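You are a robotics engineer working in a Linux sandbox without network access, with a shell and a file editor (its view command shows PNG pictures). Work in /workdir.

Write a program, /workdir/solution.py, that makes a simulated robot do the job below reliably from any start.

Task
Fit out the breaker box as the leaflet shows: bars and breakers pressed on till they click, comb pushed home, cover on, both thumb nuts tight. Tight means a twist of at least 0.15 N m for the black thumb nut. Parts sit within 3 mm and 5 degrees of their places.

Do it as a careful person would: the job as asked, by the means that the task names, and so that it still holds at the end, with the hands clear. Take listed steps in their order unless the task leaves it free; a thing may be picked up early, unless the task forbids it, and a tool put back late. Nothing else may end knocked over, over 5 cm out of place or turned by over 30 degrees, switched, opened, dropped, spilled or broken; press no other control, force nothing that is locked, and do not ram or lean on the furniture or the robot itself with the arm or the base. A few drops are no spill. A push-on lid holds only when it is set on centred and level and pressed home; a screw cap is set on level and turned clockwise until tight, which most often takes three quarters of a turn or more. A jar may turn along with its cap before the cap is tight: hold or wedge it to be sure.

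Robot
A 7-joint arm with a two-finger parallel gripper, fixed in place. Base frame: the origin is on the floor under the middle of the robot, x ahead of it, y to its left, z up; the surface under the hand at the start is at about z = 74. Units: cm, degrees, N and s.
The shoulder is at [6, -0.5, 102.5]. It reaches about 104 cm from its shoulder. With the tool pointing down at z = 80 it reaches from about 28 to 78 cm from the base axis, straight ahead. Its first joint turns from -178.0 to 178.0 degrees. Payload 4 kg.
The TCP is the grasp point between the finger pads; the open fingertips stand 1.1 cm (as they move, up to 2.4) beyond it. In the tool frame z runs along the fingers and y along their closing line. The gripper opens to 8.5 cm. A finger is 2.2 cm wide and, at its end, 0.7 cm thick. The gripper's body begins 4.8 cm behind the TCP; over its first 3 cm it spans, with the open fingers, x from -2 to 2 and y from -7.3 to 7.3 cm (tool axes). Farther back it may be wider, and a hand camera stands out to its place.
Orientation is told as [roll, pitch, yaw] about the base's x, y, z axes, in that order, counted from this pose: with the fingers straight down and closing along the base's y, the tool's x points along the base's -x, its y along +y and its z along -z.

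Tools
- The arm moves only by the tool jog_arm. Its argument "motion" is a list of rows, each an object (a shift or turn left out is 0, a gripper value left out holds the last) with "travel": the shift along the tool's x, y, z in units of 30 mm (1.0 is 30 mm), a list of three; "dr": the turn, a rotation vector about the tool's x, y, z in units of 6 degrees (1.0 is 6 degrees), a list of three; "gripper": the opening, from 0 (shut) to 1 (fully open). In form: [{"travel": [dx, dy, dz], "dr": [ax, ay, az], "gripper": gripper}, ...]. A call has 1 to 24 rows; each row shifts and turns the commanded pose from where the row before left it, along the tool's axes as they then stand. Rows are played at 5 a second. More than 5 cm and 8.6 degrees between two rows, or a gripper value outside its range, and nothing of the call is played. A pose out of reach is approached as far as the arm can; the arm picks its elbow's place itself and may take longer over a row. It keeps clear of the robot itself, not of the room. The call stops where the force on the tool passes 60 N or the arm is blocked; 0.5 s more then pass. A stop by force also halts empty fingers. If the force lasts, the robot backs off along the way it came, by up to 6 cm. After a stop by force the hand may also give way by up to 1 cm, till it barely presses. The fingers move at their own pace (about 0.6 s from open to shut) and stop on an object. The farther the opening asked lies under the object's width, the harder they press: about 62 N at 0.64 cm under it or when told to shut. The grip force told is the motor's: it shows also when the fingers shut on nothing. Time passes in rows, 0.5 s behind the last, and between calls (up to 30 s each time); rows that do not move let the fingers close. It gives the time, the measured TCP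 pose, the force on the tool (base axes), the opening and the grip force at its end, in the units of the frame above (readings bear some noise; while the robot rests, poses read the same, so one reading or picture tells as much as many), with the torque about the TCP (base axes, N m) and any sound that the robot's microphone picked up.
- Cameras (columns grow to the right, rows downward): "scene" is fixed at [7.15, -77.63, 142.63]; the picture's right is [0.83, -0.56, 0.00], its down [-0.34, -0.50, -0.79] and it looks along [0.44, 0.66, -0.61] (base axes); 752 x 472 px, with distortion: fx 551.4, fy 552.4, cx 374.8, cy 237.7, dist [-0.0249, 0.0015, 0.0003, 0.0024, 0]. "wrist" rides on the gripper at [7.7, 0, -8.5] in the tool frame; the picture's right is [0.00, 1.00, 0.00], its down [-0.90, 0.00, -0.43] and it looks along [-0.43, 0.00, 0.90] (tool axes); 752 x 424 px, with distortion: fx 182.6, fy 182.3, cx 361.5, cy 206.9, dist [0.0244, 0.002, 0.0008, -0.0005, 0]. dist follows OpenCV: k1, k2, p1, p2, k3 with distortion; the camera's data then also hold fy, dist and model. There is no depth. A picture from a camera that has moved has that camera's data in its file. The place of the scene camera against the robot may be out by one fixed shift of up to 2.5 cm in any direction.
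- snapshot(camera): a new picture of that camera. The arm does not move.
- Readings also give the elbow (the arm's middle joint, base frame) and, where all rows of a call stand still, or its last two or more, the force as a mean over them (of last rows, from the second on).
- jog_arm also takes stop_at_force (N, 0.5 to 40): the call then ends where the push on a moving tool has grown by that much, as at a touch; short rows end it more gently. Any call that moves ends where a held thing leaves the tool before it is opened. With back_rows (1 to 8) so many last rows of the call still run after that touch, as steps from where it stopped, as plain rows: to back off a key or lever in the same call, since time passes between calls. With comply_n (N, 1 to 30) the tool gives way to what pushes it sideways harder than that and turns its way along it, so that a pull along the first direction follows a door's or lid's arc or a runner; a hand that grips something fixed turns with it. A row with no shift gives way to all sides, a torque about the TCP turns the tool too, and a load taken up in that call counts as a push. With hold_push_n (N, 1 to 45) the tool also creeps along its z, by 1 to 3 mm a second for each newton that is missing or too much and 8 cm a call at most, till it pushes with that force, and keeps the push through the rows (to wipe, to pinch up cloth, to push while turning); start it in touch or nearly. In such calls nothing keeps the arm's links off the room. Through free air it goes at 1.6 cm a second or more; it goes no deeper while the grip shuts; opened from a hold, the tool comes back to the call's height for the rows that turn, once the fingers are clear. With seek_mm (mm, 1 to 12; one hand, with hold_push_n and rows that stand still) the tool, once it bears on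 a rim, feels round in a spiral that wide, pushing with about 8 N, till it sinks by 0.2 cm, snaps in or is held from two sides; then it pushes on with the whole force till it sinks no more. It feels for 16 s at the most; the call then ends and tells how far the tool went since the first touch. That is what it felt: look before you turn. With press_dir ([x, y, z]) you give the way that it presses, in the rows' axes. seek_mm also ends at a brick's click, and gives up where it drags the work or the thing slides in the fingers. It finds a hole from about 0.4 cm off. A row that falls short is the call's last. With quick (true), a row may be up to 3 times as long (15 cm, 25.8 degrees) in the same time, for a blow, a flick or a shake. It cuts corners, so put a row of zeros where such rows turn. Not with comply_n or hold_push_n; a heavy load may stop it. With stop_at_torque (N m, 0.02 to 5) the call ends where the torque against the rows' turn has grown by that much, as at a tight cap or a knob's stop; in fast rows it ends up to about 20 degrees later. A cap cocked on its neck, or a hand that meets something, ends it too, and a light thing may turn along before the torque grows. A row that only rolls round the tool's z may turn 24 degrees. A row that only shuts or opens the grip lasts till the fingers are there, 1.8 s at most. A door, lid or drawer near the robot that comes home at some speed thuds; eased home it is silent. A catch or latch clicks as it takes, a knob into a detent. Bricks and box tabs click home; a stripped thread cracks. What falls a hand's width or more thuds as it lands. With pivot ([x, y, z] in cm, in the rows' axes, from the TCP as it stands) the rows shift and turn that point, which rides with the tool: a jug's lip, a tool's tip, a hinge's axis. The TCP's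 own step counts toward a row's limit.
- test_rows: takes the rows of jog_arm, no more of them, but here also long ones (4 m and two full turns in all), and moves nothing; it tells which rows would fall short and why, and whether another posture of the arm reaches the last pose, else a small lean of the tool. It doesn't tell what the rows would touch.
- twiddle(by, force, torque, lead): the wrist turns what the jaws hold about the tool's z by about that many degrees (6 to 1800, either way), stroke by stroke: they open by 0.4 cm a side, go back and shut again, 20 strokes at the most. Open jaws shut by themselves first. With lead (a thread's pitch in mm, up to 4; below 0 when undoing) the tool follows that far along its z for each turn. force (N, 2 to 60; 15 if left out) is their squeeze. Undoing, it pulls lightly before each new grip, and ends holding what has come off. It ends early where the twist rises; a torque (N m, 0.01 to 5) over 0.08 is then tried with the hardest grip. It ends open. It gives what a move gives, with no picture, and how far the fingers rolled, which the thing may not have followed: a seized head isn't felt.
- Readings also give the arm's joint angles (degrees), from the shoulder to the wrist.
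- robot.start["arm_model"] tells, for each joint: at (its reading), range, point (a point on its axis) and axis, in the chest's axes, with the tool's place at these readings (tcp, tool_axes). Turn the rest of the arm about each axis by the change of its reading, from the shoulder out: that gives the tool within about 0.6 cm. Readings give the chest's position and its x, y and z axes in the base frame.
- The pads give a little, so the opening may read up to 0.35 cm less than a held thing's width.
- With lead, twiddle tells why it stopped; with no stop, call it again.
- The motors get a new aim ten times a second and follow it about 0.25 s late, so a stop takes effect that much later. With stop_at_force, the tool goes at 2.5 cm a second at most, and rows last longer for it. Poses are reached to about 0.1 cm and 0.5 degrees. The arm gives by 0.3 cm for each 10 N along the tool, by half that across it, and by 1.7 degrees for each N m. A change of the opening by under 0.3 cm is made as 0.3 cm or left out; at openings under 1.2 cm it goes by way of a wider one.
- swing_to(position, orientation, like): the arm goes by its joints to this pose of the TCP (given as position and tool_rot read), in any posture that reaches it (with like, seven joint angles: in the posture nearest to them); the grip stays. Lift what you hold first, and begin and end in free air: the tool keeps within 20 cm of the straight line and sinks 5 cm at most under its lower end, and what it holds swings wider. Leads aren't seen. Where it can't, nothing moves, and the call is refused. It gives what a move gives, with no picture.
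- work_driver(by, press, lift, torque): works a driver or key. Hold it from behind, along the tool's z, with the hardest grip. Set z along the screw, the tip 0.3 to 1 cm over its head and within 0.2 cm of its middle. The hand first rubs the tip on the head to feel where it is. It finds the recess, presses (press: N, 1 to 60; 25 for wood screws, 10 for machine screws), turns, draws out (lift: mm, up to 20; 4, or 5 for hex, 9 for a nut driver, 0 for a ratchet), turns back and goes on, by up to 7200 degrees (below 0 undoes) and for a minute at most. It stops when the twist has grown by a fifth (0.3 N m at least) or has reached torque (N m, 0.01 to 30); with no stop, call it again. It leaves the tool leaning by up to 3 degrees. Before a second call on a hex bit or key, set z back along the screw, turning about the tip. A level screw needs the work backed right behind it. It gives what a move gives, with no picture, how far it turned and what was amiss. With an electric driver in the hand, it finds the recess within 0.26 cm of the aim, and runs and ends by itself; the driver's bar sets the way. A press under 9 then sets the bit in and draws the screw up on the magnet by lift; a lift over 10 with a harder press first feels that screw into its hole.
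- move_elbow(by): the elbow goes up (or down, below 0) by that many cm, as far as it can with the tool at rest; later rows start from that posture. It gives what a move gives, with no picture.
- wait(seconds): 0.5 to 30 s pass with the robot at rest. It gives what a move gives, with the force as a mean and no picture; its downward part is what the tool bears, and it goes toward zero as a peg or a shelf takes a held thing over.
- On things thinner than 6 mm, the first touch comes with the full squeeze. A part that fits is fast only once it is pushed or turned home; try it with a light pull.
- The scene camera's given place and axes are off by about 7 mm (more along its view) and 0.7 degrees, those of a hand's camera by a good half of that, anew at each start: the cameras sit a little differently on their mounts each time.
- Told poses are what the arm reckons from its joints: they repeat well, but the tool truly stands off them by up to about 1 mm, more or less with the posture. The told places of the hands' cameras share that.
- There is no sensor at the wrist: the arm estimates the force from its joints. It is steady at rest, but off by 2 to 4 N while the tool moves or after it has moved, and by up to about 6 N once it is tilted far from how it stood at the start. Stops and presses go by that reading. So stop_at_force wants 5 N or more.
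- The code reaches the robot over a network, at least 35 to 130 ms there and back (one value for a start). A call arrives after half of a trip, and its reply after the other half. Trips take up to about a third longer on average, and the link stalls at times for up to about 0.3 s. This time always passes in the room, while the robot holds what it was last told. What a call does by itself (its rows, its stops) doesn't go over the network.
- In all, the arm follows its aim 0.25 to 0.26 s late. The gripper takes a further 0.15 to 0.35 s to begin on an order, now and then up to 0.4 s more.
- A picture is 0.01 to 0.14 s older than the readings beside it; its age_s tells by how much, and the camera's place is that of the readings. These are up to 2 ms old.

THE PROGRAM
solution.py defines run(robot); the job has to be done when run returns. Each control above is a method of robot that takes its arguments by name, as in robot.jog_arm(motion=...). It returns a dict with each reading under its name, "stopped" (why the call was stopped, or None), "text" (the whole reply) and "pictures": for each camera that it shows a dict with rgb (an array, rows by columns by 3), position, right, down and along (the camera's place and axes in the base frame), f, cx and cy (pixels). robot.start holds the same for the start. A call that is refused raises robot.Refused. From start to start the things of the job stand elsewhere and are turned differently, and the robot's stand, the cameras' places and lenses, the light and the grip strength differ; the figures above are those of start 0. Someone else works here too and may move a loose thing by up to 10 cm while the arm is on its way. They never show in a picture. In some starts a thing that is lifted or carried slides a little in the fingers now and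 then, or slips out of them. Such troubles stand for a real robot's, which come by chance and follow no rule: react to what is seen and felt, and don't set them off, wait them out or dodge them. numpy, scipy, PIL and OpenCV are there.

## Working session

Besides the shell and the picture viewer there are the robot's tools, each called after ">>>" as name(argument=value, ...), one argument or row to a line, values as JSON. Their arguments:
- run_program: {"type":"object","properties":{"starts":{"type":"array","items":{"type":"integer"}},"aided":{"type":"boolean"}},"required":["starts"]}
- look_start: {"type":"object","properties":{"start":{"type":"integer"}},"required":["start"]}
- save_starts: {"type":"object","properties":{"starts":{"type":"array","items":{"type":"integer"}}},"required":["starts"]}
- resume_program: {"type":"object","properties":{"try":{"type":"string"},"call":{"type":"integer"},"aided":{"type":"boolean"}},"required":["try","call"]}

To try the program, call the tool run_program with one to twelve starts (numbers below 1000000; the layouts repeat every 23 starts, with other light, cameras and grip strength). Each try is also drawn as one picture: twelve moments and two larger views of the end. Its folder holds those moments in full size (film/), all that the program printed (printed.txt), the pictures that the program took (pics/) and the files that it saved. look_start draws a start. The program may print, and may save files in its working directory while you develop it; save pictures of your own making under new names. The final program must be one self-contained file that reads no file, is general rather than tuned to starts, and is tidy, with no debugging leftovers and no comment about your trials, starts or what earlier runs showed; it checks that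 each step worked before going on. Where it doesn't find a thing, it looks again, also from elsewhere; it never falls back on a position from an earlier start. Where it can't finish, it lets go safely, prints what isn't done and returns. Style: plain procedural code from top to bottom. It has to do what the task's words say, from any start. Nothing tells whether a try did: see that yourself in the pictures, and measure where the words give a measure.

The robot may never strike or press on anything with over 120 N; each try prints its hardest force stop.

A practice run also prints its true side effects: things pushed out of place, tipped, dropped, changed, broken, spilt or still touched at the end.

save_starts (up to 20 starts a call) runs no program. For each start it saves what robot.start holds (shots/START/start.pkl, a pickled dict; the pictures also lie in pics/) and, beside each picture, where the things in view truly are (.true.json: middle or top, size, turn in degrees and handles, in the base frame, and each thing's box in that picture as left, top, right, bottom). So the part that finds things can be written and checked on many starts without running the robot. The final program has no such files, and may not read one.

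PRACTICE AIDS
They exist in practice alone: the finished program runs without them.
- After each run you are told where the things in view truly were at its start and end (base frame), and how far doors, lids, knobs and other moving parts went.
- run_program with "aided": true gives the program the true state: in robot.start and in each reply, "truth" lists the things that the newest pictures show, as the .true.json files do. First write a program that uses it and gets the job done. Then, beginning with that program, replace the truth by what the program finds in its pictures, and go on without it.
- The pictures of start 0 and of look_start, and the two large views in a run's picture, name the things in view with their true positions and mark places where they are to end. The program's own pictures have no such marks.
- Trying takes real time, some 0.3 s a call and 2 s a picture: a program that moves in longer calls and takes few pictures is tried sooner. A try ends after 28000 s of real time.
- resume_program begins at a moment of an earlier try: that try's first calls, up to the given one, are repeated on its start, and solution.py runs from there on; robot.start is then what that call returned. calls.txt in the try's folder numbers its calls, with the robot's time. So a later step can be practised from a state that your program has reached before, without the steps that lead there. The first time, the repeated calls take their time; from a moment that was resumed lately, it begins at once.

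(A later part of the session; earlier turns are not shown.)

```bash
cd /workdir; cat src/34_find.py src/36_fallen.py
```

```text
# ---------------------------------------------------------------- finding things

def tones(colours):
    """Colours on a scale where differences in brightness and in hue count about alike."""
    logs = np.log(colours + 0.15)
    return np.stack([logs.mean(-1), 1.5 * (logs[..., 0] - logs[..., 1]), 1.5 * (logs[..., 2] - logs[..., 1])], -1)


def table_grid(low, high):
    xs, ys = np.arange(low[0], high[0], CELL), np.arange(low[1], high[1], CELL)
    return np.stack(np.meshgrid(xs, ys, [TABLE_Z], indexing='ij'), -1)[:, :, 0]


def top_view(views, grid):
    """The tones at a grid of points, each mostly from the pictures that look straightest down on it."""
    total, weights = 1e-16 * np.ones(3), 1e-16
    for view in views:
        pixels, rays = project(view, grid), eye(view) - grid
        weight = (sample(view['free'], pixels) * rays[..., 2] ** 4 / (rays ** 2).sum(-1) ** 4)[..., None]
        total, weights = total + weight * sample(view['image'], pixels), weights + weight
    return tones(total / weights).astype(np.float32)


def from_above(name, pose, points):
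    """The points moved up or down onto a thing or the table, and the paints there."""
    origin = np.array([0, 0, TABLE_Z + 1e4])
    depth, owner, paint, _ = cast(origin, points * [1, 1, 0] - 1e4 * Z, [(SOLIDS[name], pose)])
    return np.c_[points[:, :2], TABLE_Z + np.round(1e4 * (1 - np.where(owner == 0, depth, 1)), 1)], paint


def template(name, rotation):
    """A resting thing from above: points with their tones, and pairs of points across edges with their contrasts."""
    pose = resting(name, rotation)
    wanted = tones(PAINTS * np.where(np.arange(len(PAINTS)) == TABLE, 0.75, 1)[:, None]).astype(np.float32)
    draw = np.random.default_rng(0)
    half = apply(pose, corners(SOLIDS[name]).reshape(-1, 3))[:, :2].max(0) + 0.9
    points, paint = from_above(name, pose, table_grid(-half, half).reshape(-1, 3))
    if name != 'base':
        points[paint == TABLE, 2] = np.percentile(points[paint != TABLE, 2], 70, method='nearest')
    share = np.bincount(paint)[paint] ** -0.3
    shaded = ('grey' in name or 'black' in name) and rotation[2, 2] > 0.9   # hardly stands out from its own shadow
    share *= (paint != TABLE) | (not shaded)
    chosen = draw.choice(len(points), 120, p=share / share.sum())
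    edge, ways = outline(SOLIDS[name], np.zeros(3), 0.2)
    edge, across = apply(pose, edge), np.cross(ways @ rotation.T, Z)
    (one, first), (other, second) = (from_above(name, pose, edge + s * across) for s in (0.3, -0.3))
    one[:, 2] = other[:, 2] = np.maximum(one[:, 2], other[:, 2])
    contrast = wanted[first] - wanted[second]
    plain = (np.abs(one[:, 2] - edge[:, 2]) < 0.1) & (np.linalg.norm(contrast, axis=1) > 0.2)
    plain &= (first != TABLE) & (second != TABLE) | (not shaded)
    pairs = draw.choice(np.flatnonzero(plain), 100)
    return np.vstack([points[chosen], one[pairs], other[pairs]]), wanted[paint[chosen]], unit(contrast[pairs])


def resemblance(seen, wanted):
    """1 where rows of tones equal those wanted but for their brightness, 0 for bare table."""
    light = seen[..., 0].mean(-1), wanted[:, 0].mean()
    count = len(wanted)
    both = seen.reshape(seen.shape[:-2] + (-1,)) @ wanted.ravel() - count * light[0] * light[1]
    power = np.einsum('...ij,...ij', seen, seen) + (wanted ** 2).sum() - count * (light[0] ** 2 + light[1] ** 2)
    return 2 * both / power - 0.4 * np.maximum(np.abs(light[0] - light[1]) - 0.25, 0)


def candidates(name, rest, views, low, high, lift=None):
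    """Poses between low and high where the colours suit a thing that rests this way, with scores, the best first.

    With lift, the thing lies about that high over the table, on or against other things.
    """
    radius = np.linalg.norm(np.ptp(corners(SOLIDS[name]), axis=(0, 1))) / 2
    rim, stride = int((radius + 2) / CELL), 3 if radius > 9 else 2
    cells = table_grid(low - rim * CELL, high + rim * CELL)
    columns = cells.shape[1]
    spots = np.arange(cells.size // 3).reshape(cells.shape[:2])[rim:-rim:stride, rim:-rim:stride].ravel()
    cells = cells.reshape(-1, 3)
    heights = height_maps(name)[0][map_cells(cells)] - TABLE_Z
    box = apply(resting(name, rest), corners(SOLIDS[name]).reshape(-1, 3))
    footprint = np.mgrid[-1:2, -1:2, 0:1].reshape(3, -1).T * (box.max(0) - 0.6)
    if lift is None:
        taken = heights > 0.5
    else:
        near = cv2.dilate(heights.reshape(-1, columns), np.ones((rim, rim))).ravel()
        spots, taken, footprint = spots[near[spots] > lift - 0.8], heights > lift + 1.2, footprint / 3
        cells = cells + lift * Z
    if not len(spots):
        return []
    points, wanted, contrast = template(name, rest)
    levels, layer = np.unique(points[:, 2], return_inverse=True)
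    maps = np.concatenate([top_view(views, cells + (z - TABLE_Z) * Z) for z in levels])
    around = (np.arange(-1, 2)[:, None] * columns + np.arange(-1, 2)).ravel()
    found = []
    for yaw in range(0, 1 if 'nut' in name else 360, 5 if radius > 9 else 10):
        offsets, under = (np.round(where @ turn(Z, yaw).T / CELL).astype(int) @ [columns, 1, 0] for where in (points, footprint))
        offsets += layer * len(cells)
        free = spots[~taken[spots[:, None] + under].any(1)]
        if not len(free):
            continue
        rough = resemblance(maps.take(free[:, None] + offsets[:40], 0), wanted[:40])
        best = np.unique(free[np.argsort(rough)[-90:], None] + around)
        area, one, other = np.split(maps.take(best[:, None] + offsets, 0), (len(wanted), -len(contrast)), 1)
        steps = np.einsum('nij,ij->ni', one - other, contrast)
        scores = 0.4 * resemblance(area, wanted) + 0.6 * (steps / (np.abs(steps) + 0.12)).mean(1)
        found += [(scores[k], yaw, cells[best[k], :2]) for k in np.argsort(scores)[-200:]]
    distinct = []
    for score, yaw, spot in sorted(found, key=lambda entry: -entry[0])[:4000]:
        if len(distinct) < 8 and all(np.hypot(*(spot - other[2])) > 0.15 * radius + 0.5
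                                     or abs(wrap(yaw - other[1])) > 25 for other in distinct):
            distinct.append((score, yaw, spot))
    return [(score, shifted(resting(name, turn(Z, yaw) @ rest, *spot), (lift or 0) * Z)) for score, yaw, spot in distinct]


def nearest_views(views, point, count):
    return sorted(views, key=lambda view: np.linalg.norm(eye(view) - point) + 99 * (1 - sample(view['free'], project(view, point))))[:count]


def right_way_round(name, pose, views):
    """The pose or its half turn: whichever has the lever, the teeth or the label where the views show it."""
    if name == 'base' or 'bar' in name or 'nut' in name:
        return pose
    both = [pose, pose @ frame(rotation=turn(Z, 180))]
    if pose[2, 2] < 0.9:
        return max(both, key=lambda pose: support(name, pose, views)[0])
    solids = SOLIDS[name]
    marks = solids[1:2] if name == 'cover' else solids[1:] if name == 'comb' else solids[7:8]
    spread = np.mgrid[0.15:0.9:0.1, 0.15:0.9:0.1, 1:2].reshape(3, -1).T[:, None]
    points = (marks[:, 0:6:2] + spread * (marks[:, 1:6:2] - marks[:, 0:6:2])).reshape(-1, 3)
    contrast = tones(PAINTS[int(marks[0, 6])]) - tones(PAINTS[TABLE if name == 'comb' else int(solids[0, 6])])
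    return max(both, key=lambda pose: top_view(views, apply(pose, points)).mean(0) @ contrast)


def colour_evidence(name, pose, views):
    """From 1 to -1: whether the views show a thing's colours at a pose, or those of what would be behind it."""
    points, votes = apply(pose, surface(SOLIDS[name], 0.45)), [[0.0]]
    points += 0.1 * (middle_of(name, pose) - points)
    for view in views:
        pixels, rays = project(view, points), points - eye(view)
        _, owner, paint, _ = cast(eye(view), rays, [(SOLIDS[name], pose)] + bodies_but(name))
        behind = cast(eye(view), rays, bodies_but(name))[2]
        seen = tones(sample(view['image'], pixels))
        own, other = ((((seen - tones(0.85 * PAINTS[which])) * [0.6, 1, 1]) ** 2).sum(1) for which in (paint, behind))
        votes.append(((other - own) / (other + own + 0.01))[(owner == 0) & (sample(view['free'], pixels) > 0.99)])
    return np.concatenate(votes).mean()


def belief(name, pose, views):
    """A thing's support by edges, cut down where the colours speak against it."""
    return support(name, pose, views)[0] * np.clip(0.8 + 1.5 * colour_evidence(name, pose, views), 0, 1)


def find(name, views, low, high):
    """Searches the views for a thing on the table between low and high; returns its support and its pose."""
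    results = []
    for kind, rest in enumerate(RESTS[name]):
        for rank, (score, pose) in enumerate(candidates(name, rest, views, low, high)):
            score -= 0.22 * (kind > (0 if name == 'comb' or 'breaker' in name else 1 if 'bar' in name else 2))
            if results and max(result[0] for result in results) > score + (0.5 if rank else 0.85):
                break
            near = nearest_views(views, pose[:3, 3], 3)
            pose = fit({name: pose}, near, (5, 3, 2))[name]
            results.append((score + support(name, pose, near)[0], pose))
    if not results:
        return 0.0, None
    pose = max(results, key=lambda result: result[0])[1]
    near = nearest_views(views, pose[:3, 3], 3)
    pose = refine(name, pose, near, 0.65)[0]
    pose = fit({name: right_way_round(name, pose, near[:2])}, near, (2, 2))[name]
    return belief(name, pose, near), pose


def find_fallen(name, views, low, high):
    """Like find, for a thing that lies on or leans against other things."""
    hints = [hint for rest in TUMBLES[name] for lift in (0, 1.2, 4, 5.5)
             for hint in candidates(name, rest, views, low, high, lift)[:3]]
    results = []
    for score, pose in sorted(hints, key=lambda hint: -hint[0])[:20]:
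        near = nearest_views(views, pose[:3, 3], 4)
        pose = fit({name: pose}, near, (6, 5, 4, 3, 2, 2), FALLEN)[name]
        results.append((belief(name, pose, near), pose))
    return max(results, key=lambda result: result[0], default=(0.0, None))


def find_strip(views):
    """The x of the table's front edge and of the foot of the leaflet stands."""
    grid = table_grid((28, -55), (95, 55))
    seen = top_view(views, grid)
    shown = sum(sample(view['free'], project(view, grid)) for view in views) > 0
    step = (seen[3:] - seen[:-3]) * (shown[3:] & shown[:-3])[..., None]
    warmer = step[..., 1] - step[..., 2]
    xs = grid[:-3, 0, 0] + 1.5 * CELL
    front = xs[np.clip(step[..., 0] - warmer, -0.6, 0.6).mean(1).argmax()]
    foot = np.clip(step[..., 0] + warmer, -0.2, 0.2).mean(1) * (xs > front + 18)
    return front, xs[np.argmax(foot > 0.75 * foot.max())]


# ---------------------------------------------------------------- finding fallen things

def inside(solids, points):
    return ((points[:, None] > solids[:, 0:6:2]) & (points[:, None] < solids[:, 1:6:2])).all(2).any(1)


def probes(name):
    """Points on a thing's outer edges with their directions and the normals of the faces that meet there,
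    and points within it with their paints; all about the thing's middle and in random order."""
    solids, draw = MODELS[name], np.random.default_rng(0)
    points, ways = outline(solids, np.zeros(3), 0.2)
    first = np.where(np.abs(ways[:, 2:]) > 0.5, X, np.cross(ways, Z))
    second = np.cross(ways, first)
    signs = np.array([(1, 1), (1, -1), (-1, 1), (-1, -1)])
    filled = np.array([cast_free(solids, points - 0.02 * (a * first + b * second)) for a, b in signs])
    signs = signs[filled.argmax(0)]
    edges = np.stack([points - middle_of(name, np.eye(4)), ways, signs[:, :1] * first, signs[:, 1:] * second], 1)
    cloud = draw.uniform(solids[:, 0:6:2].min(0) + 0.15, solids[:, 1:6:2].max(0) - 0.15, (3000, 3))
    paints = np.full(len(cloud), TABLE)
    for solid in solids[::-1]:
        paints[cast_free(solid[None], cloud)] = solid[6]
    return draw.permutation(edges[filled.sum(0) == 1])[:120], (cloud - middle_of(name, np.eye(4)))[paints != TABLE][:60], paints[paints != TABLE][:60]


def cast_free(solids, points):
    within = ((points[:, None] > solids[:, 0:6:2]) & (points[:, None] < solids[:, 1:6:2])).all(2)
    radial = np.linalg.norm(points[:, None, :2] - (solids[:, 0:4:2] + solids[:, 1:4:2]) / 2, axis=2)
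    return (within & ((solids[:, 7] == 0) | (radial < (solids[:, 1] - solids[:, 0]) / 2))).any(1)


PAR = dict(tau=0.02, hue=1.5, colour=0.5, count=200000, known=0.25, keep=1500, tries=10)


def clues(name, view, grid):
    """A view as seen on a grid on the table: its edges that no known thing accounts for, by direction and in
    three sharpnesses, and how well each paint suits it."""
    pixels, origin = project(view, grid), eye(view)
    shown = sample(view['free'], pixels)
    seen = cv2.GaussianBlur(tones(sample(view['image'], pixels)).astype(np.float32), (0, 0), 0.8)
    _, owner, paint, normal = cast(origin, (grid - origin)[::2, ::2].reshape(-1, 3), bodies_but(name))
    known = np.c_[owner, paint, normal].reshape(*grid[::2, ::2].shape[:2], 5).repeat(2, 0).repeat(2, 1)[:grid.shape[0], :grid.shape[1]]
    known[..., 0] += 50 * (grid[..., 0] < world['front']) + 100 * (grid[..., 0] > world['foot'])
    explained = cv2.morphologyEx(known.astype(np.float32), cv2.MORPH_GRADIENT, np.ones((3, 3))).max(2) > 0.1
    slopes = np.array(np.gradient(seen * [1, PAR['hue'], PAR['hue']], axis=(0, 1)))
    ways = np.array([turn(Z, 22.5 * k)[:2, 1] for k in range(8)])
    strength = np.linalg.norm(np.tensordot(ways, slopes, 1), axis=-1).astype(np.float32)
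    edges = []
    for k in range(8):
        along = np.zeros((7, 7), np.float32)
        cv2.line(along, *(np.round(3 + s * 3 * np.array([ways[k, 0], -ways[k, 1]])).astype(int).tolist() for s in (1, -1)), 1)
        ridge = cv2.filter2D(strength[k] - strength[k - 4], -1, along / along.sum())
        ridge = np.maximum(ridge - np.maximum(cv2.morphologyEx(ridge, cv2.MORPH_OPEN, np.ones((7, 7))), 0), 0)
        ridge = ridge / (ridge + PAR['tau']) * np.where(explained, PAR['known'], 1) * cv2.erode(shown, np.ones((5, 5)))
        wide = [cv2.GaussianBlur(cv2.dilate(ridge, np.ones((size, size))), (0, 0), 0.4 * size + 0.4) for size in (5, 3, 1)]
        edges.append([each - 0.7 * cv2.blur(each, (41, 41)) for each in wide])
    off = seen - tones(PAINTS)[:, None, None]
    misfit = (np.maximum(np.abs(off[..., 0] + 0.15) - 0.45, 0) / 0.25) ** 2
    misfit += (off[..., 1:] ** 2).sum(-1) / (0.15 + 0.3 * np.linalg.norm(tones(PAINTS)[:, 1:], axis=1)[:, None, None]) ** 2
    colours = (2 / (1 + misfit) - 1) * shown * (known[..., 1] != np.arange(len(PAINTS))[:, None, None])
    return np.array(edges, np.float32).swapaxes(0, 1), colours.astype(np.float32)


def clue_scores(middles, rotations, marks, sights, grid, level, share):
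    """How well the clues suit a thing at many poses."""
    edges, cloud, paints = (part[:int(len(part) * share)] for part in marks)
    rotations, total = rotations.astype(np.float32), 0
    points, ways, first, second, inner = (np.einsum('nij,kj->ink', rotations, part.astype(np.float32), optimize=True)
                                          for part in (*edges.swapaxes(0, 1), cloud))
    for origin, edge_maps, colour_maps in sights:
        start = (middles - origin).T[..., None].astype(np.float32)
        rays, spots = points + start, []
        for ray in (rays, inner + start):
            spot = ray[:2] * (np.float32((TABLE_Z - origin[2]) / 0.15) / ray[2]) + np.float32((origin - grid[0, 0])[:2, None, None] / 0.15 + 0.5)
            spots.append([np.clip(spot[k].astype(np.int32), 0, grid.shape[k] - 1) for k in (0, 1)])
        way = ways[:2] - rays[:2] * (ways[2] / rays[2])
        direction = (np.arctan2(way[1], way[0]) * np.float32(8 / np.pi) + np.float32(16.5)).astype(np.int32) & 7
        facing = [(normal * rays).sum(0) < 0 for normal in (first, second)]
        weight = np.minimum(np.hypot(*way), 1) * ((facing[0] | facing[1]) - np.float32(0.5) * (facing[0] & facing[1]))
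        total = total + (weight * edge_maps[level][direction, spots[0][0], spots[0][1]]).sum(1) / (weight.sum(1) + 0.1)
        total = total + PAR['colour'] * colour_maps[paints, spots[1][0], spots[1][1]].mean(1)
    return total / len(sights)


def fallen_hints(name, views, low, high):
    """Likely poses of a thing that may lie in any way: many are drawn at random, and the best are bred."""
    draw, marks = np.random.default_rng(world['plans']), probes(name)
    xs, ys = np.arange(low[0] - 8, high[0] + 14, 0.15), np.arange(low[1] - 12, high[1] + 12, 0.15)
    grid = np.stack(np.meshgrid(xs, ys, [TABLE_Z], indexing='ij'), -1)[:, :, 0]
    sights = [(eye(view), *clues(name, view, grid)) for view in views]
    heights, count = height_maps(name)[0], PAR['count']
    if name == 'cover':
        rotations = Rotation.from_rotvec(draw.normal(0, 0.1, (count, 3))).as_matrix()
    else:
        rests = np.array([turn(X, a) for a in (0, 0, 90, 180, 270)] + [turn(Y, a) for a in (90, 90, -90, -90)])
        rotations = Rotation.from_rotvec(draw.normal(0, 1, (count, 3)) * draw.choice([0, 0.2, 0.5], (count, 1))).as_matrix() @ rests[draw.integers(9, size=count)]
    rotations = Rotation.from_euler('z', draw.uniform(0, 7, (count, 1))).as_matrix() @ rotations
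    middles = draw.uniform([*low, 0], [high[0] + 5, high[1], 0], (count, 3))
    scores = np.zeros(count)
    for part in np.array_split(np.arange(count), count // 2000):
        points = middles[part, None] + marks[0][:40, 0] @ rotations[part].swapaxes(1, 2)
        lowest, highest = TABLE_Z - points[..., 2].min(1), (heights[map_cells(points)] - points[..., 2]).max(1)
        middles[part, 2] = lowest + np.clip(draw.uniform(-0.3, 1.3, len(part)), 0, 1) * np.maximum(highest - lowest, 0)
        scores[part] = clue_scores(middles[part], rotations[part], marks, sights, grid, 0, 0.4)
    radius = np.linalg.norm(marks[0][:, 0], axis=1).max()
    for level, keep, reach, rounds in ((0, PAR['keep'], 0.6, 12), (0, 400, 0.4, 25), (1, 200, 0.25, 30), (2, 100, 0.12, 30)):
        best = np.argsort(-scores)[:keep]
        middles, rotations = middles[best], rotations[best]
        scores = clue_scores(middles, rotations, marks, sights, grid, level, 1)
        for _ in range(rounds):
            steps = draw.normal(0, reach, (2, keep, 3)) * (draw.random((2, keep, 3)) < 0.5)
            tried = middles + steps[0], Rotation.from_rotvec(1.5 * steps[1] / radius).as_matrix() @ rotations
            new = clue_scores(*tried, marks, sights, grid, level, 1)
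            better = new > scores
            middles[better], rotations[better], scores[better] = tried[0][better], tried[1][better], new[better]
    hints = []
    for k in np.argsort(-scores):
        pose = frame(middles[k], rotations[k]) @ frame(-middle_of(name, np.eye(4)))
        if len(hints) < PAR['tries'] and all(np.any(np.array(apart(pose, other)) > (1, 20)) for _, other in hints):
            hints.append((scores[k], pose))
    return hints
```

```bash
cd /workdir; cat src/40_arm.py src/50_look.py
```

```text
# ---------------------------------------------------------------- the arm

def take_readings(reply):
    world['tcp'] = frame(reply['position'], Rotation.from_euler('xyz', reply['tool_rot'], degrees=True).as_matrix() @ DOWN)
    world['force'] = np.array(reply['force'], float)
    world['width'] = reply['grip_width']
    world['joints'] = np.array(reply['joint angles'], float)
    world['sounds'] += str(reply.get('heard', ''))
    if world['held']:
        world['poses'][world['held']] = world['tcp'] @ world['in hand']


def rows_through(start, poses, step, angle):
    rows = []
    for pose in poses:
        distance, degrees = apart(start, pose)
        count = int(max(1, np.ceil(distance / step), np.ceil(degrees / angle)))
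        shift, rotation = (pose[:3, 3] - start[:3, 3]) / count, start[:3, :3]
        spin = twist(rotation.T @ pose[:3, :3]) / count
        for _ in range(count):
            rows.append({'travel': (rotation.T @ shift / 3).tolist(), 'dr': (spin / 6).tolist()})
            rotation = rotation @ Rotation.from_rotvec(spin, degrees=True).as_matrix()
        start = pose
    return rows


def move(poses, step=4.9, **options):
    """Moves the tool through the poses; returns why it ended early, or nothing."""
    rows = rows_through(world['aim'], poses, step, 8.4)
    for first in range(0, len(rows), 24):
        reply = world['robot'].jog_arm(motion=rows[first:first + 24], **options)
        take_readings(reply)
        reason = reply['stopped'] or next((key for key in reply if 'out of reach' in key), '')
        if reason:
            world['aim'] = world['tcp']
        if world['held'] and abs(world['width'] - world['held width']) > 0.6:
            world['aim'] = world['tcp']
            world['lost'].append(world['held'])
            set_fingers(world['held width'] + 0.7)
            raise Setback('it slipped out of the fingers')
        if reason:
            return reason
    world['aim'] = poses[-1]
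    if np.linalg.norm(world['force']) < 5:
        error = inverse(world['aim']) @ world['tcp']
        world['aim'] = world['aim'] @ nudge(0.3 * np.r_[error[:3, 3], twist(error[:3, :3])])
    return ''


def set_fingers(width):
    world['held'] = None
    take_readings(world['robot'].jog_arm(motion=[{'gripper': float(np.clip(width / 8.5, 0, 1))}]))


def lower(pose, force=7):
    """Goes down to a pose, slowly at the end, or to a touch; returns how far above the pose it stopped."""
    for _ in range(2):
        height = world['aim'][2, 3] - pose[2, 3]
        move([shifted(pose, rise * Z) for rise in (1.2, 0.9, 0.6, 0.3) if rise < height] + [pose], stop_at_force=force)
        if world['tcp'][2, 3] < pose[2, 3] + 1.3:
            break
    return world['tcp'][2, 3] - pose[2, 3]


def tool_pose(position, roll=0.0, lean=(0, 0, 0)):
    """The tool, pointing down but for its lean; at roll 0 its camera is on the side away from the robot."""
    flat = turn(Z, heading(position) + 180 + roll) @ DOWN
    return frame(position, Rotation.from_rotvec(lean, degrees=True).as_matrix() @ flat)


def roll_of(poses):
    side, axis = poses[..., :3, 0], poses[..., :3, 2]
    return wrap(heading(side + axis * side[..., 2:] / (1.000001 - axis[..., 2:])) - heading(poses[..., :3, 3]))


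def tilt_of(poses):
    return np.degrees(np.arccos(np.clip(-poses[..., 2, 2], -1, 1)))


def spare_reach(poses):
    """How far, in cm, poses stay inside the arm's stretch, fold and wrist bend."""
    upper, fore, hand = world['links']
    axis = poses[..., :3, 2]
    wrist = poses[..., :3, 3] - hand * axis
    line = wrist - world['shoulder'][2] * Z - world['shoulder'][0] * unit(wrist * [1, 1, 0])
    distance = np.linalg.norm(line, axis=-1)
    along = unit(line)
    cosine = np.clip((distance ** 2 + fore ** 2 - upper ** 2) / (2 * distance * fore), -1, 1)[..., None]
    forearm = along * cosine - unit(Z - along * along[..., 2:]) * np.sqrt(1 - cosine ** 2)
    bend = np.degrees(np.arccos(np.clip((forearm * axis).sum(-1), -1, 1)))
    return np.minimum(np.minimum(upper + fore - distance, distance - 26), (112 - bend) / 3)


def stand_gap(points):
    """How far points are in front of the leaflet stands, which lean back from their foot line."""
    rise = points[..., 2] - TABLE_Z
    lean = np.where(np.abs(points[..., 1] - world['middle stand']) < 17, 0.577 * rise, np.minimum(0.2 + 0.4 * rise, 4))
    return world['foot'] + lean + 99 * (rise > 29) - points[..., 0]


def bulk():
    """Points of the hand and of what it holds, in the tool's frame."""
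    points = surface(hand_solids(world['width']), 3)
    if world['held']:
        points = np.vstack([points, apply(world['in hand'], corners(SOLIDS[world['held']]).reshape(-1, 3))])
    return points


def above(pose, points):
    return shifted(pose, max(0, TRAVEL_Z - apply(pose, points)[:, 2].min()) * Z)


def in_the_clear(pose, points):
    """The pose, moved up and toward the robot till it is clear of the things and the stands and well within reach."""
    pose = above(pose, points)
    pose = shifted(pose, min(0, stand_gap(apply(pose, points)).min() - 2) * X)
    outward = unit(pose[:3, 3] * [1, 1, 0])
    tries = np.array([shifted(pose, -step * outward) for step in np.r_[0:25:0.5, 0:-20:-0.5]])
    return tries[np.minimum(spare_reach(tries), 2.5).argmax()]


def route(start, roll, target, points, count=0):
    """Poses that lead from start, which has the given roll, to target without rolling past the wrist's limit."""
    ends = [np.r_[pose[:3, 3], spin, unit(np.cross(-Z, pose[:3, 2])) * tilt_of(pose)]
            for pose, spin in ((start, roll), (target, roll_of(target)))]
    change = ends[1] - ends[0]
    count = count or int(max(np.linalg.norm(change[:3]) / 4.2, np.linalg.norm(change[3:]) / 7)) + 1
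    between = ends[0] + np.outer(np.arange(1, count) / count, change)
    if world['held'] and count > 3:
        between[:, 0] = np.maximum(between[:, 0], world['front'] + SAFE_DEPTH)
    return [in_the_clear(tool_pose(state[:3], state[3], state[4:]), points) for state in between] + [target]


def present_roll():
    roll = roll_of(world['aim'])
    return roll if abs(roll) < 135 else roll + 360 * round((world['joints'][4] + world['joints'][6] - roll) / 360)


def rise():
    pose = above(world['aim'], bulk())
    if pose[2, 3] > world['aim'][2, 3] + 0.3:
        move([pose], step=2)


def unwind():
    """Goes high up and swings to a posture with the elbow up and all joints far from their ends."""
    x, y, z = world['aim'][:3, 3]
    move([shifted(world['aim'], [min(0, 50 - x), 0, max(0, TABLE_Z + 28 - z)])])
    position = np.array([46, np.clip(y, -30, 30), TABLE_Z + 32])
    yaw = float(heading(position))
    take_readings(world['robot'].swing_to(position=position.tolist(), orientation=[0, 0, wrap(yaw + 180)],
                                          like=[yaw, 20, 0, 80, 0, 80, 0]))
    world['aim'] = world['tcp']


def travel(target):
    """Goes up, and then over the things to a pose that is itself above them."""
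    for _ in range(2):
        rise()
        if not move(route(world['aim'], present_roll(), target, bulk())) or apart(world['tcp'], target)[0] < 1:
            return
        rise()
        unwind()
    raise Setback('the arm was stopped on its way')


def within_reach(*poses):
    """Whether the arm can go from where it is down to each of the poses in turn."""
    points, start, roll, path = bulk(), world['aim'], present_roll(), []
    for pose in poses:
        hover = above(pose, points)
        path += route(start, roll, hover, points, 9) + [pose, hover]
        start, roll = hover, roll_of(hover)
    rows = rows_through(world['aim'], path[:-1], 200, 170)
    return 'would fall short' not in world['robot'].test_rows(motion=rows)


# ---------------------------------------------------------------- looking

def take_view():
    take_readings(world['robot'].wait(seconds=0.5))
    return make_view(world['robot'].snapshot(camera='wrist')['pictures']['wrist'])


def view_from(x, y, height, yaw=180, lean=0):
    """A view with the camera about this high over x, y."""
    rotation = turn(Y, -lean) @ turn(Z, yaw) @ DOWN
    travel(in_the_clear(frame([x, y, TABLE_Z + height] - rotation @ CAMERA, rotation), bulk()))
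    view = take_view()
    if world['held']:
        mask_out(view, SOLIDS[world['held']], world['poses'][world['held']])
    return view


def scan(ys, height):
    """Views along the strip of table in front of the stands."""
    ys = sorted(ys, reverse=bool(world['tcp'][1, 3] > np.mean(ys)))
    return [view_from(world['foot'] - 14, y, height, lean=13) for y in ys]


def identify(views, low, high, least):
    """Takes each lost thing that the views show well enough between y = low and high."""
    for name in [name for name in EASIEST_FIRST if name in world['lost']]:
        area = np.array([world['front'], low]), np.array([world['foot'], high])
        quality, pose = find(name, views, *area)
        if quality < 0.65 and world['plans']:
            fallen = find_fallen(name, views, *area)
            if fallen[0] > max(quality + 0.1, 0.5):
                quality, pose = fallen
        if quality >= least:
            world['poses'][name] = pose
            world['lost'].remove(name)


def search():
    """Finds the lost things: near where they were, and then all along the table from several places.

    One that doesn't show and isn't needed yet keeps its last place till its turn comes.
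    """
    last = {name: world['poses'].pop(name) for name in world['lost'] if name in world['poses']}
    if last:
        places = [middle_of(name, pose)[1] for name, pose in last.items()]
        low, high = min(places), max(places)
        identify(scan(np.linspace(low - 8, high + 8, 3 + int((high - low) / 12)), 29), low - 15, high + 15, 0.42)
    for first, height, least in ((-44, 29, 0.42), (-51, 25, 0.4), (-48, 33, 0.33)):
        if world['lost']:
            identify(scan(np.arange(first, 58, 15.5), height), -64, 64, least)
    for name in [name for name in last if name in world['lost'] and name != world['part']]:
        world['poses'][name] = last[name]
        world['lost'].remove(name)
    if world['lost']:
        raise Stuck('not found: ' + ', '.join(world['lost']))


def calibrate(high, close):
    """Finds how the camera truly sits on the hand, from views of the base; True if they then all agree."""
    results = []
    for shift in sorted(np.mgrid[-1:2, -1:2, 0:1].reshape(3, -1).T, key=np.linalg.norm):
        world['mount'] = frame(0.8 * shift)
        poses = fit(world['poses'], high, (8, 4, 2))
        for reaches in ((12, 8, 4), (6, 3, 2, 2)):
            poses = fit(poses, high + close, reaches, calibrate=True)
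        results.append((min(support('base', poses['base'], [view])[0] for view in close), world['mount'], poses))
        if results[-1][0] > 0.7:
            break
    agreement, world['mount'], world['poses'] = max(results, key=lambda result: result[0])
    return agreement > 0.55


def survey():
    """Finds the table's free strip, the base, the camera's place and all the parts."""
    unwind()
    for _ in range(3):
        high = [view_from(59, y, 44, lean=15) for y in sorted((-30, 0, 30), reverse=bool(world['tcp'][1, 3] > 0))]
        world['front'], world['foot'] = find_strip(high)
        for view in high:
            balance(view)
        world.update({'poses': {}, 'lost': ['base']})
        identify(high, -50, 50, 0.3)
        search()
        x, world['middle stand'] = world['poses']['base'][:2, 3]
        close = [view_from(min(x, world['foot'] - 13), world['middle stand'], height, yaw)
                 for yaw, height in ((90, 31), (90, 21), (270, 21), (270, 31))]
        if calibrate(high, close):
            break
    world['lost'] = list(SEATS)
    search()


def look(*names):
    """Refines the poses of the held thing, the named ones and those nearby.

    Returns False if one was not where it had been; it has then been searched for.
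    """
    view, poses, held = take_view(), world['poses'], world['held']
    if held:
        poses[held] = refine(held, poses[held], [view], 0 if 'nut' in held else 0.78)[0]
        world['in hand'] = inverse(world['tcp']) @ poses[held]
    for name, pose in list(poses.items()):
        if name != held and (name in names or np.hypot(*(pose - world['tcp'])[:2, 3]) < 18):
            fitted, quality, edges = refine(name, pose, [view], 0.45 if name not in names else 0.55 if name == 'base' else 0.7)
            least = (0.42 if name in names else 0.25 * (edges > 60)) * 0.6 ** world['doubts'].get(name, 0)
            if quality < least:
                world['lost'].append(name)
                world['doubts'][name] = world['doubts'].get(name, 0) + 1
            elif name in names or quality > 0.6 and edges > 60:
                poses[name] = fitted
    if not world['lost']:
        return True
    search()
    return False
```

```bash
cd /workdir; cat src/60_plan.py
```

```text
# ---------------------------------------------------------------- planning grasps

def grip_faces(name):
    """Where the pads may hold a thing: closing axis, box, leans about that axis and shifts along x."""
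    slight, steep = [0, 15, -15, 25, -25], [35, 40, 45, 50, 55]
    if 'bar' in name:
        all_round = [quarter + lean for quarter in (0, 90, 180, 270) for lean in slight + steep]
        return [(1, block(-2.8, 2.8, -0.7, 0.7, 0.55, 1.4), slight, [0]),
                (0, block(-2.8, 2.8, -0.7, 0.7, 0, 1.4), all_round, [0]),
                (2, block(-2.8, 2.8, -0.7, 0.7, 0, 2.2), [side + lean for side in (0, 180) for lean in slight + [40, -40]], [0])]
    if 'nut' in name:
        return [(1, block(-1.24, 1.24, -1.24, 1.24, 0.1, 1.4), slight, [0])]
    if name == 'comb':
        return [(1, block(-5.5, 5.5, -0.64, 0.64, 0.55, 1.6), slight, [0, 2.5, -2.5])]
    if name == 'cover':
        return [(1, block(-4.45, 4.45, 3.15, 4.55, 4.3, 5.5), slight + [8, -8], [0, 1.5, -1.5, 3, -3])]
    if name == 'base':
        return [(1, block(-8.2, 8.2, -1.75, 1.75, 0.8, 1.4), slight, [0])]
    half = MODELS[name][0, 1]
    nose = block(-half, half, -2.25, 2.25, 4.5, 6.4)
    sideways = [side * lean for side in (1, -1) for lean in steep + [65, 75, 90]]
    return [(1, nose, slight + sideways, [0.35 * (half < 1)]), (0, block(-half, half, -2.25, 2.25, 4.9, 6.4), slight, [0])]


def grasps(name):
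    """The tool's poses in a thing's frame, each with the width held and with what it costs to mount the thing so."""
    found = []
    for axis, box, leans, shifts in grip_faces(name):
        low, high, closing = np.array(box[0:6:2]), np.array(box[1:6:2]), np.eye(3)[axis]
        width = high[axis] - low[axis]
        for lean in leans:
            way = turn(closing, lean) @ (-Y if axis == 2 else -Z)
            side = np.sign(way) * (np.abs(way) > 0.5) * (high - low < 4)
            if axis == 1:
                side[2] = -1
            margin = 0.15 if abs(lean) < 30 else 0.22
            tip = (low + high) / 2 + side * ((high - low) / 2 - margin - 1.1 * np.sqrt(np.abs(1 - way ** 2)))
            for shift in shifts:
                mounting = 0 if lean == 0 and axis == 1 else np.inf
                if name in ('comb', 'cover'):
                    mounting = 0.3 * abs(lean) + abs(shift)
                position = tip + shift * X * (side[0] == 0) - fingertip(width) * way
                for sign in (1, -1):
                    tool = frame(position, np.column_stack([np.cross(sign * closing, way), sign * closing, way]))
                    found += [{'tool': frame(rotation=turn(Z, spin)) @ tool, 'width': width, 'mounting': mounting}
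                              for spin in range(0, 180 if 'nut' in name else 1, 30)]
    return found


def askew(hold, pose, degrees):
    """The grasp of a thing at a pose, picked up with the hand tipped so that one finger is lower than the other."""
    tip = fingertip(hold['width'])
    room = apply(pose @ hold['tool'], [(-1.1, 0, tip), (1.1, 0, tip)])[:, 2].min() - TABLE_Z - 0.1
    tool = hold['tool'] @ frame(min(0, max(room, 0) - (hold['width'] / 2 + 1.3) * np.sin(np.radians(abs(degrees)))) * Z)
    return dict(hold, tool=tool, pick=tool @ frame(tip * Z, turn(X, degrees)) @ frame(-tip * Z))


def map_cells(points):
    return np.clip(10 * points[..., 0], 0, 1199).astype(np.int32), np.clip(10 * points[..., 1] + 900, 0, 1799).astype(np.int32)


def height_maps(*ignored):
    """The heights of the table and the things in cells of 1 mm, with the things widened by a narrow and a wide margin."""
    heights = np.full((1200, 1800), TABLE_Z, np.float32)
    heights[:int(10 * world['front']) + 5] -= 4
    boxes = [box for solids, pose in bodies_but(*ignored) for box in apply(pose, corners(solids))]
    for box in sorted(boxes, key=lambda box: box[:, 2].max()):
        cv2.fillConvexPoly(heights, cv2.convexHull(np.column_stack(map_cells(box)[::-1])), box[:, 2].max())
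    return [cv2.dilate(heights, np.ones((size, size))) for size in (3, 11)]


def hold_costs(tools, holds, maps, lift=TRAVEL_Z - TABLE_Z, collision=np.inf):
    """How awkward it is to come down into tool poses, of which each row has one for each grasp."""
    tilt, roll = tilt_of(tools), np.abs(roll_of(tools))
    reach = np.minimum(spare_reach(tools), spare_reach(frame(lift * Z) @ tools))
    costs = tilt / 15 + np.maximum(roll - 110, 0) / 12 + 15 * (roll > 155) + 1.5 * np.maximum(4 - reach, 0)
    costs[(tilt > 57) | (np.abs(tools[..., 2, 1]) > 0.3) | (reach < 0.6)] = np.inf
    for width in {hold['width'] for hold in holds}:
        shut, wide = hand_solids(width), hand_solids(min(width + 1.2, 8.5))
        fingers, body = surface(np.vstack([shut[:10], wide[:10]]), 0.75), surface(wide[10:], 1.5)
        for k in [k for k, hold in enumerate(holds) if hold['width'] == width]:
            for stride in (13, 1):
                rows = np.flatnonzero(np.isfinite(costs[:, k]))
                turned = tools[rows, k].astype(np.float32).transpose(0, 2, 1)
                near, far = (points[::stride].astype(np.float32) @ turned[:, :3, :3] + turned[:, 3:, :3] for points in (fingers, body))
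                tight, loose, bulky = ((points[..., 2] - heights[map_cells(points)]).min(1, initial=9)
                                       for points, heights in ((near, maps[0]), (near, maps[1]), (far, maps[1])))
                gap = np.minimum(stand_gap(near).min(1, initial=9), stand_gap(far).min(1, initial=9))
                costs[rows, k] += np.where((tight < 0.03) | (bulky < 0.4) | (gap < 0.3), collision, 0)
                if stride == 1:
                    costs[rows, k] += 5 * (loose < 0.03) + 3 * np.maximum(1.4 - np.minimum(bulky, gap), 0)
    return costs


def free_places(name, rests, maps):
    """A sample of the poses where the thing could rest on the table with room round it."""
    draw = np.random.default_rng(world['plans'])
    spots = np.mgrid[world['front'] + 2:world['foot']:1.5, -56:56:1.5, 0:1].reshape(3, -1).T
    for blocked in world['blocked']:
        spots = spots[np.hypot(*(spots - blocked)[:, :2].T) > 6]
    places = []
    for rotation in [turn(Z, yaw) @ rest for rest in rests for yaw in range(0, 360, 15)]:
        box = corners(MODELS[name]).reshape(-1, 3)
        low, high = box.min(0) - 0.8, box.max(0) + 0.8
        pose = resting(name, rotation)
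        rim = apply(pose, surface(np.array([block(*np.c_[low, high].ravel())]), 1.2))
        rim = rim[rim[:, 2] < rim[:, 2].min() + 0.1] * [1, 1, 0]
        free = spots[(maps[1][map_cells(spots[:, None] + rim)] == TABLE_Z).all(1) & (spots[:, 0] + rim[:, 0].max() < world['foot'])]
        places += [shifted(pose, spot) for spot in draw.permutation(free)[:60 // len(rests)]]
    return np.array(places).reshape(-1, 4, 4)


def edge_costs(places):
    """Places near the table's edge are worse: what slips there may fall to the floor."""
    return 0.7 * np.maximum(world['front'] + SAFE_DEPTH - places[:, 0, 3], 0)


def seats(name):
    """The thing's seat in the base's frame, in each turn that leaves it looking the same."""
    step = 30 if 'nut' in name else 180 if 'bar' in name else 360
    return [frame(SEATS[name], turn(Z, spin)) for spin in range(0, 360, step)]


def plan(name, ignored=(), away_from=None):
    """The next move of a thing: a grasp, and either its seat or a place on the table to take it anew.

    With away_from, the move that puts it out of the way of that other thing. None if there is no way.
    """
    world['plans'] += 1
    pose, holds, maps = world['poses'][name], grasps(name), height_maps(name, *ignored)
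    tools = np.array([hold['tool'] for hold in holds])
    # A light, thin thing may be taken with the fingers askew: it turns to them as they shut.
    picks = [[askew(hold, pose, degrees) for hold in holds] for degrees in (0, 13, -13)]
    here = hold_costs(pose @ np.array([[hold['pick'] for hold in row] for row in picks]), holds, maps)
    here[1:] += [7 if hold['width'] < 2.6 and name != 'cover' else np.inf for hold in holds]
    for missed in world['missed']:
        here += [[8 * np.allclose(hold['pick'], missed, atol=0.05) for hold in row] for row in picks]
    holds, here = [picks[row][k] for k, row in enumerate(here.argmin(0))], here.min(0)
    goals = np.array([world['poses']['base'] @ seat for seat in seats(name)])
    ends = hold_costs(goals[:, None] @ tools, holds, maps, TRAVEL_Z - goals[0, 2, 3], 0) + [hold['mounting'] for hold in holds]
    ends -= min(ends.min(), 99)
    places, stage = np.zeros((0, 4, 4)), np.zeros((0, len(holds)))
    if away_from is not None or (here + ends).min() > 6:
        places = free_places(name, RESTS[name][:1 if name in ('comb', 'cover') else 3], maps)
        stage = 1.5 * hold_costs(places[:, None] @ tools, holds, maps) + edge_costs(places)[:, None]
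    distance = np.linalg.norm(places[:, :2, 3] - pose[:2, 3], axis=1)
    rest = np.full(len(places), np.inf)
    for _ in range(3):
        onward = np.minimum(ends.min(0), (stage + rest[:, None]).min(0, initial=np.inf))
        rest = 10 + (stage + onward).min(1)
    if away_from is not None:
        ends += np.inf
        gap = np.linalg.norm(places[:, :2, 3] - middle_of(away_from, world['poses'][away_from])[:2], axis=1)
        rest += np.where(gap < (22 if away_from == 'base' else 14), np.inf, -0.3 * np.minimum(gap, 30))
    totals = here + np.vstack([ends, stage + (rest + 0.03 * distance)[:, None]])
    targets = np.concatenate([goals, places])
    for _ in range(15):
        row, k = np.unravel_index(totals.argmin(), totals.shape)
        pick = pose @ holds[k]['pick']
        if not np.isfinite(totals[row, k]):
            break
        if not within_reach(pick):
            totals[:, k] = np.inf
        elif not within_reach(pick, targets[row] @ tools[k]):
            totals[np.abs(targets[:, :3, :3] - targets[row, :3, :3]).max((1, 2)) < 0.3, k] = np.inf
        else:
            return dict(holds[k], name=name, place=targets[row], seat=seats(name)[row] if row < len(goals) else None)
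    return None


def plan_with_room(name):
    """The thing's next move or, where it is hemmed in, the move of a neighbour that makes room."""
    move_now = plan(name)
    middle = middle_of(name, world['poses'][name])
    loose = sorted((other for other in world['poses'] if other not in (name, 'base', 'cover')),
                   key=lambda other: np.hypot(*(middle_of(other, world['poses'][other]) - middle)[:2]))
    for group in [[other] for other in loose[:3]] + [loose[:2], loose[:4], loose]:
        if not move_now and group and plan(name, ignored=group):
            move_now = next(filter(None, (plan(other, away_from=name) for other in group)), None)
    if not move_now:
        raise Stuck('no way to take the ' + name)
    return move_now
```

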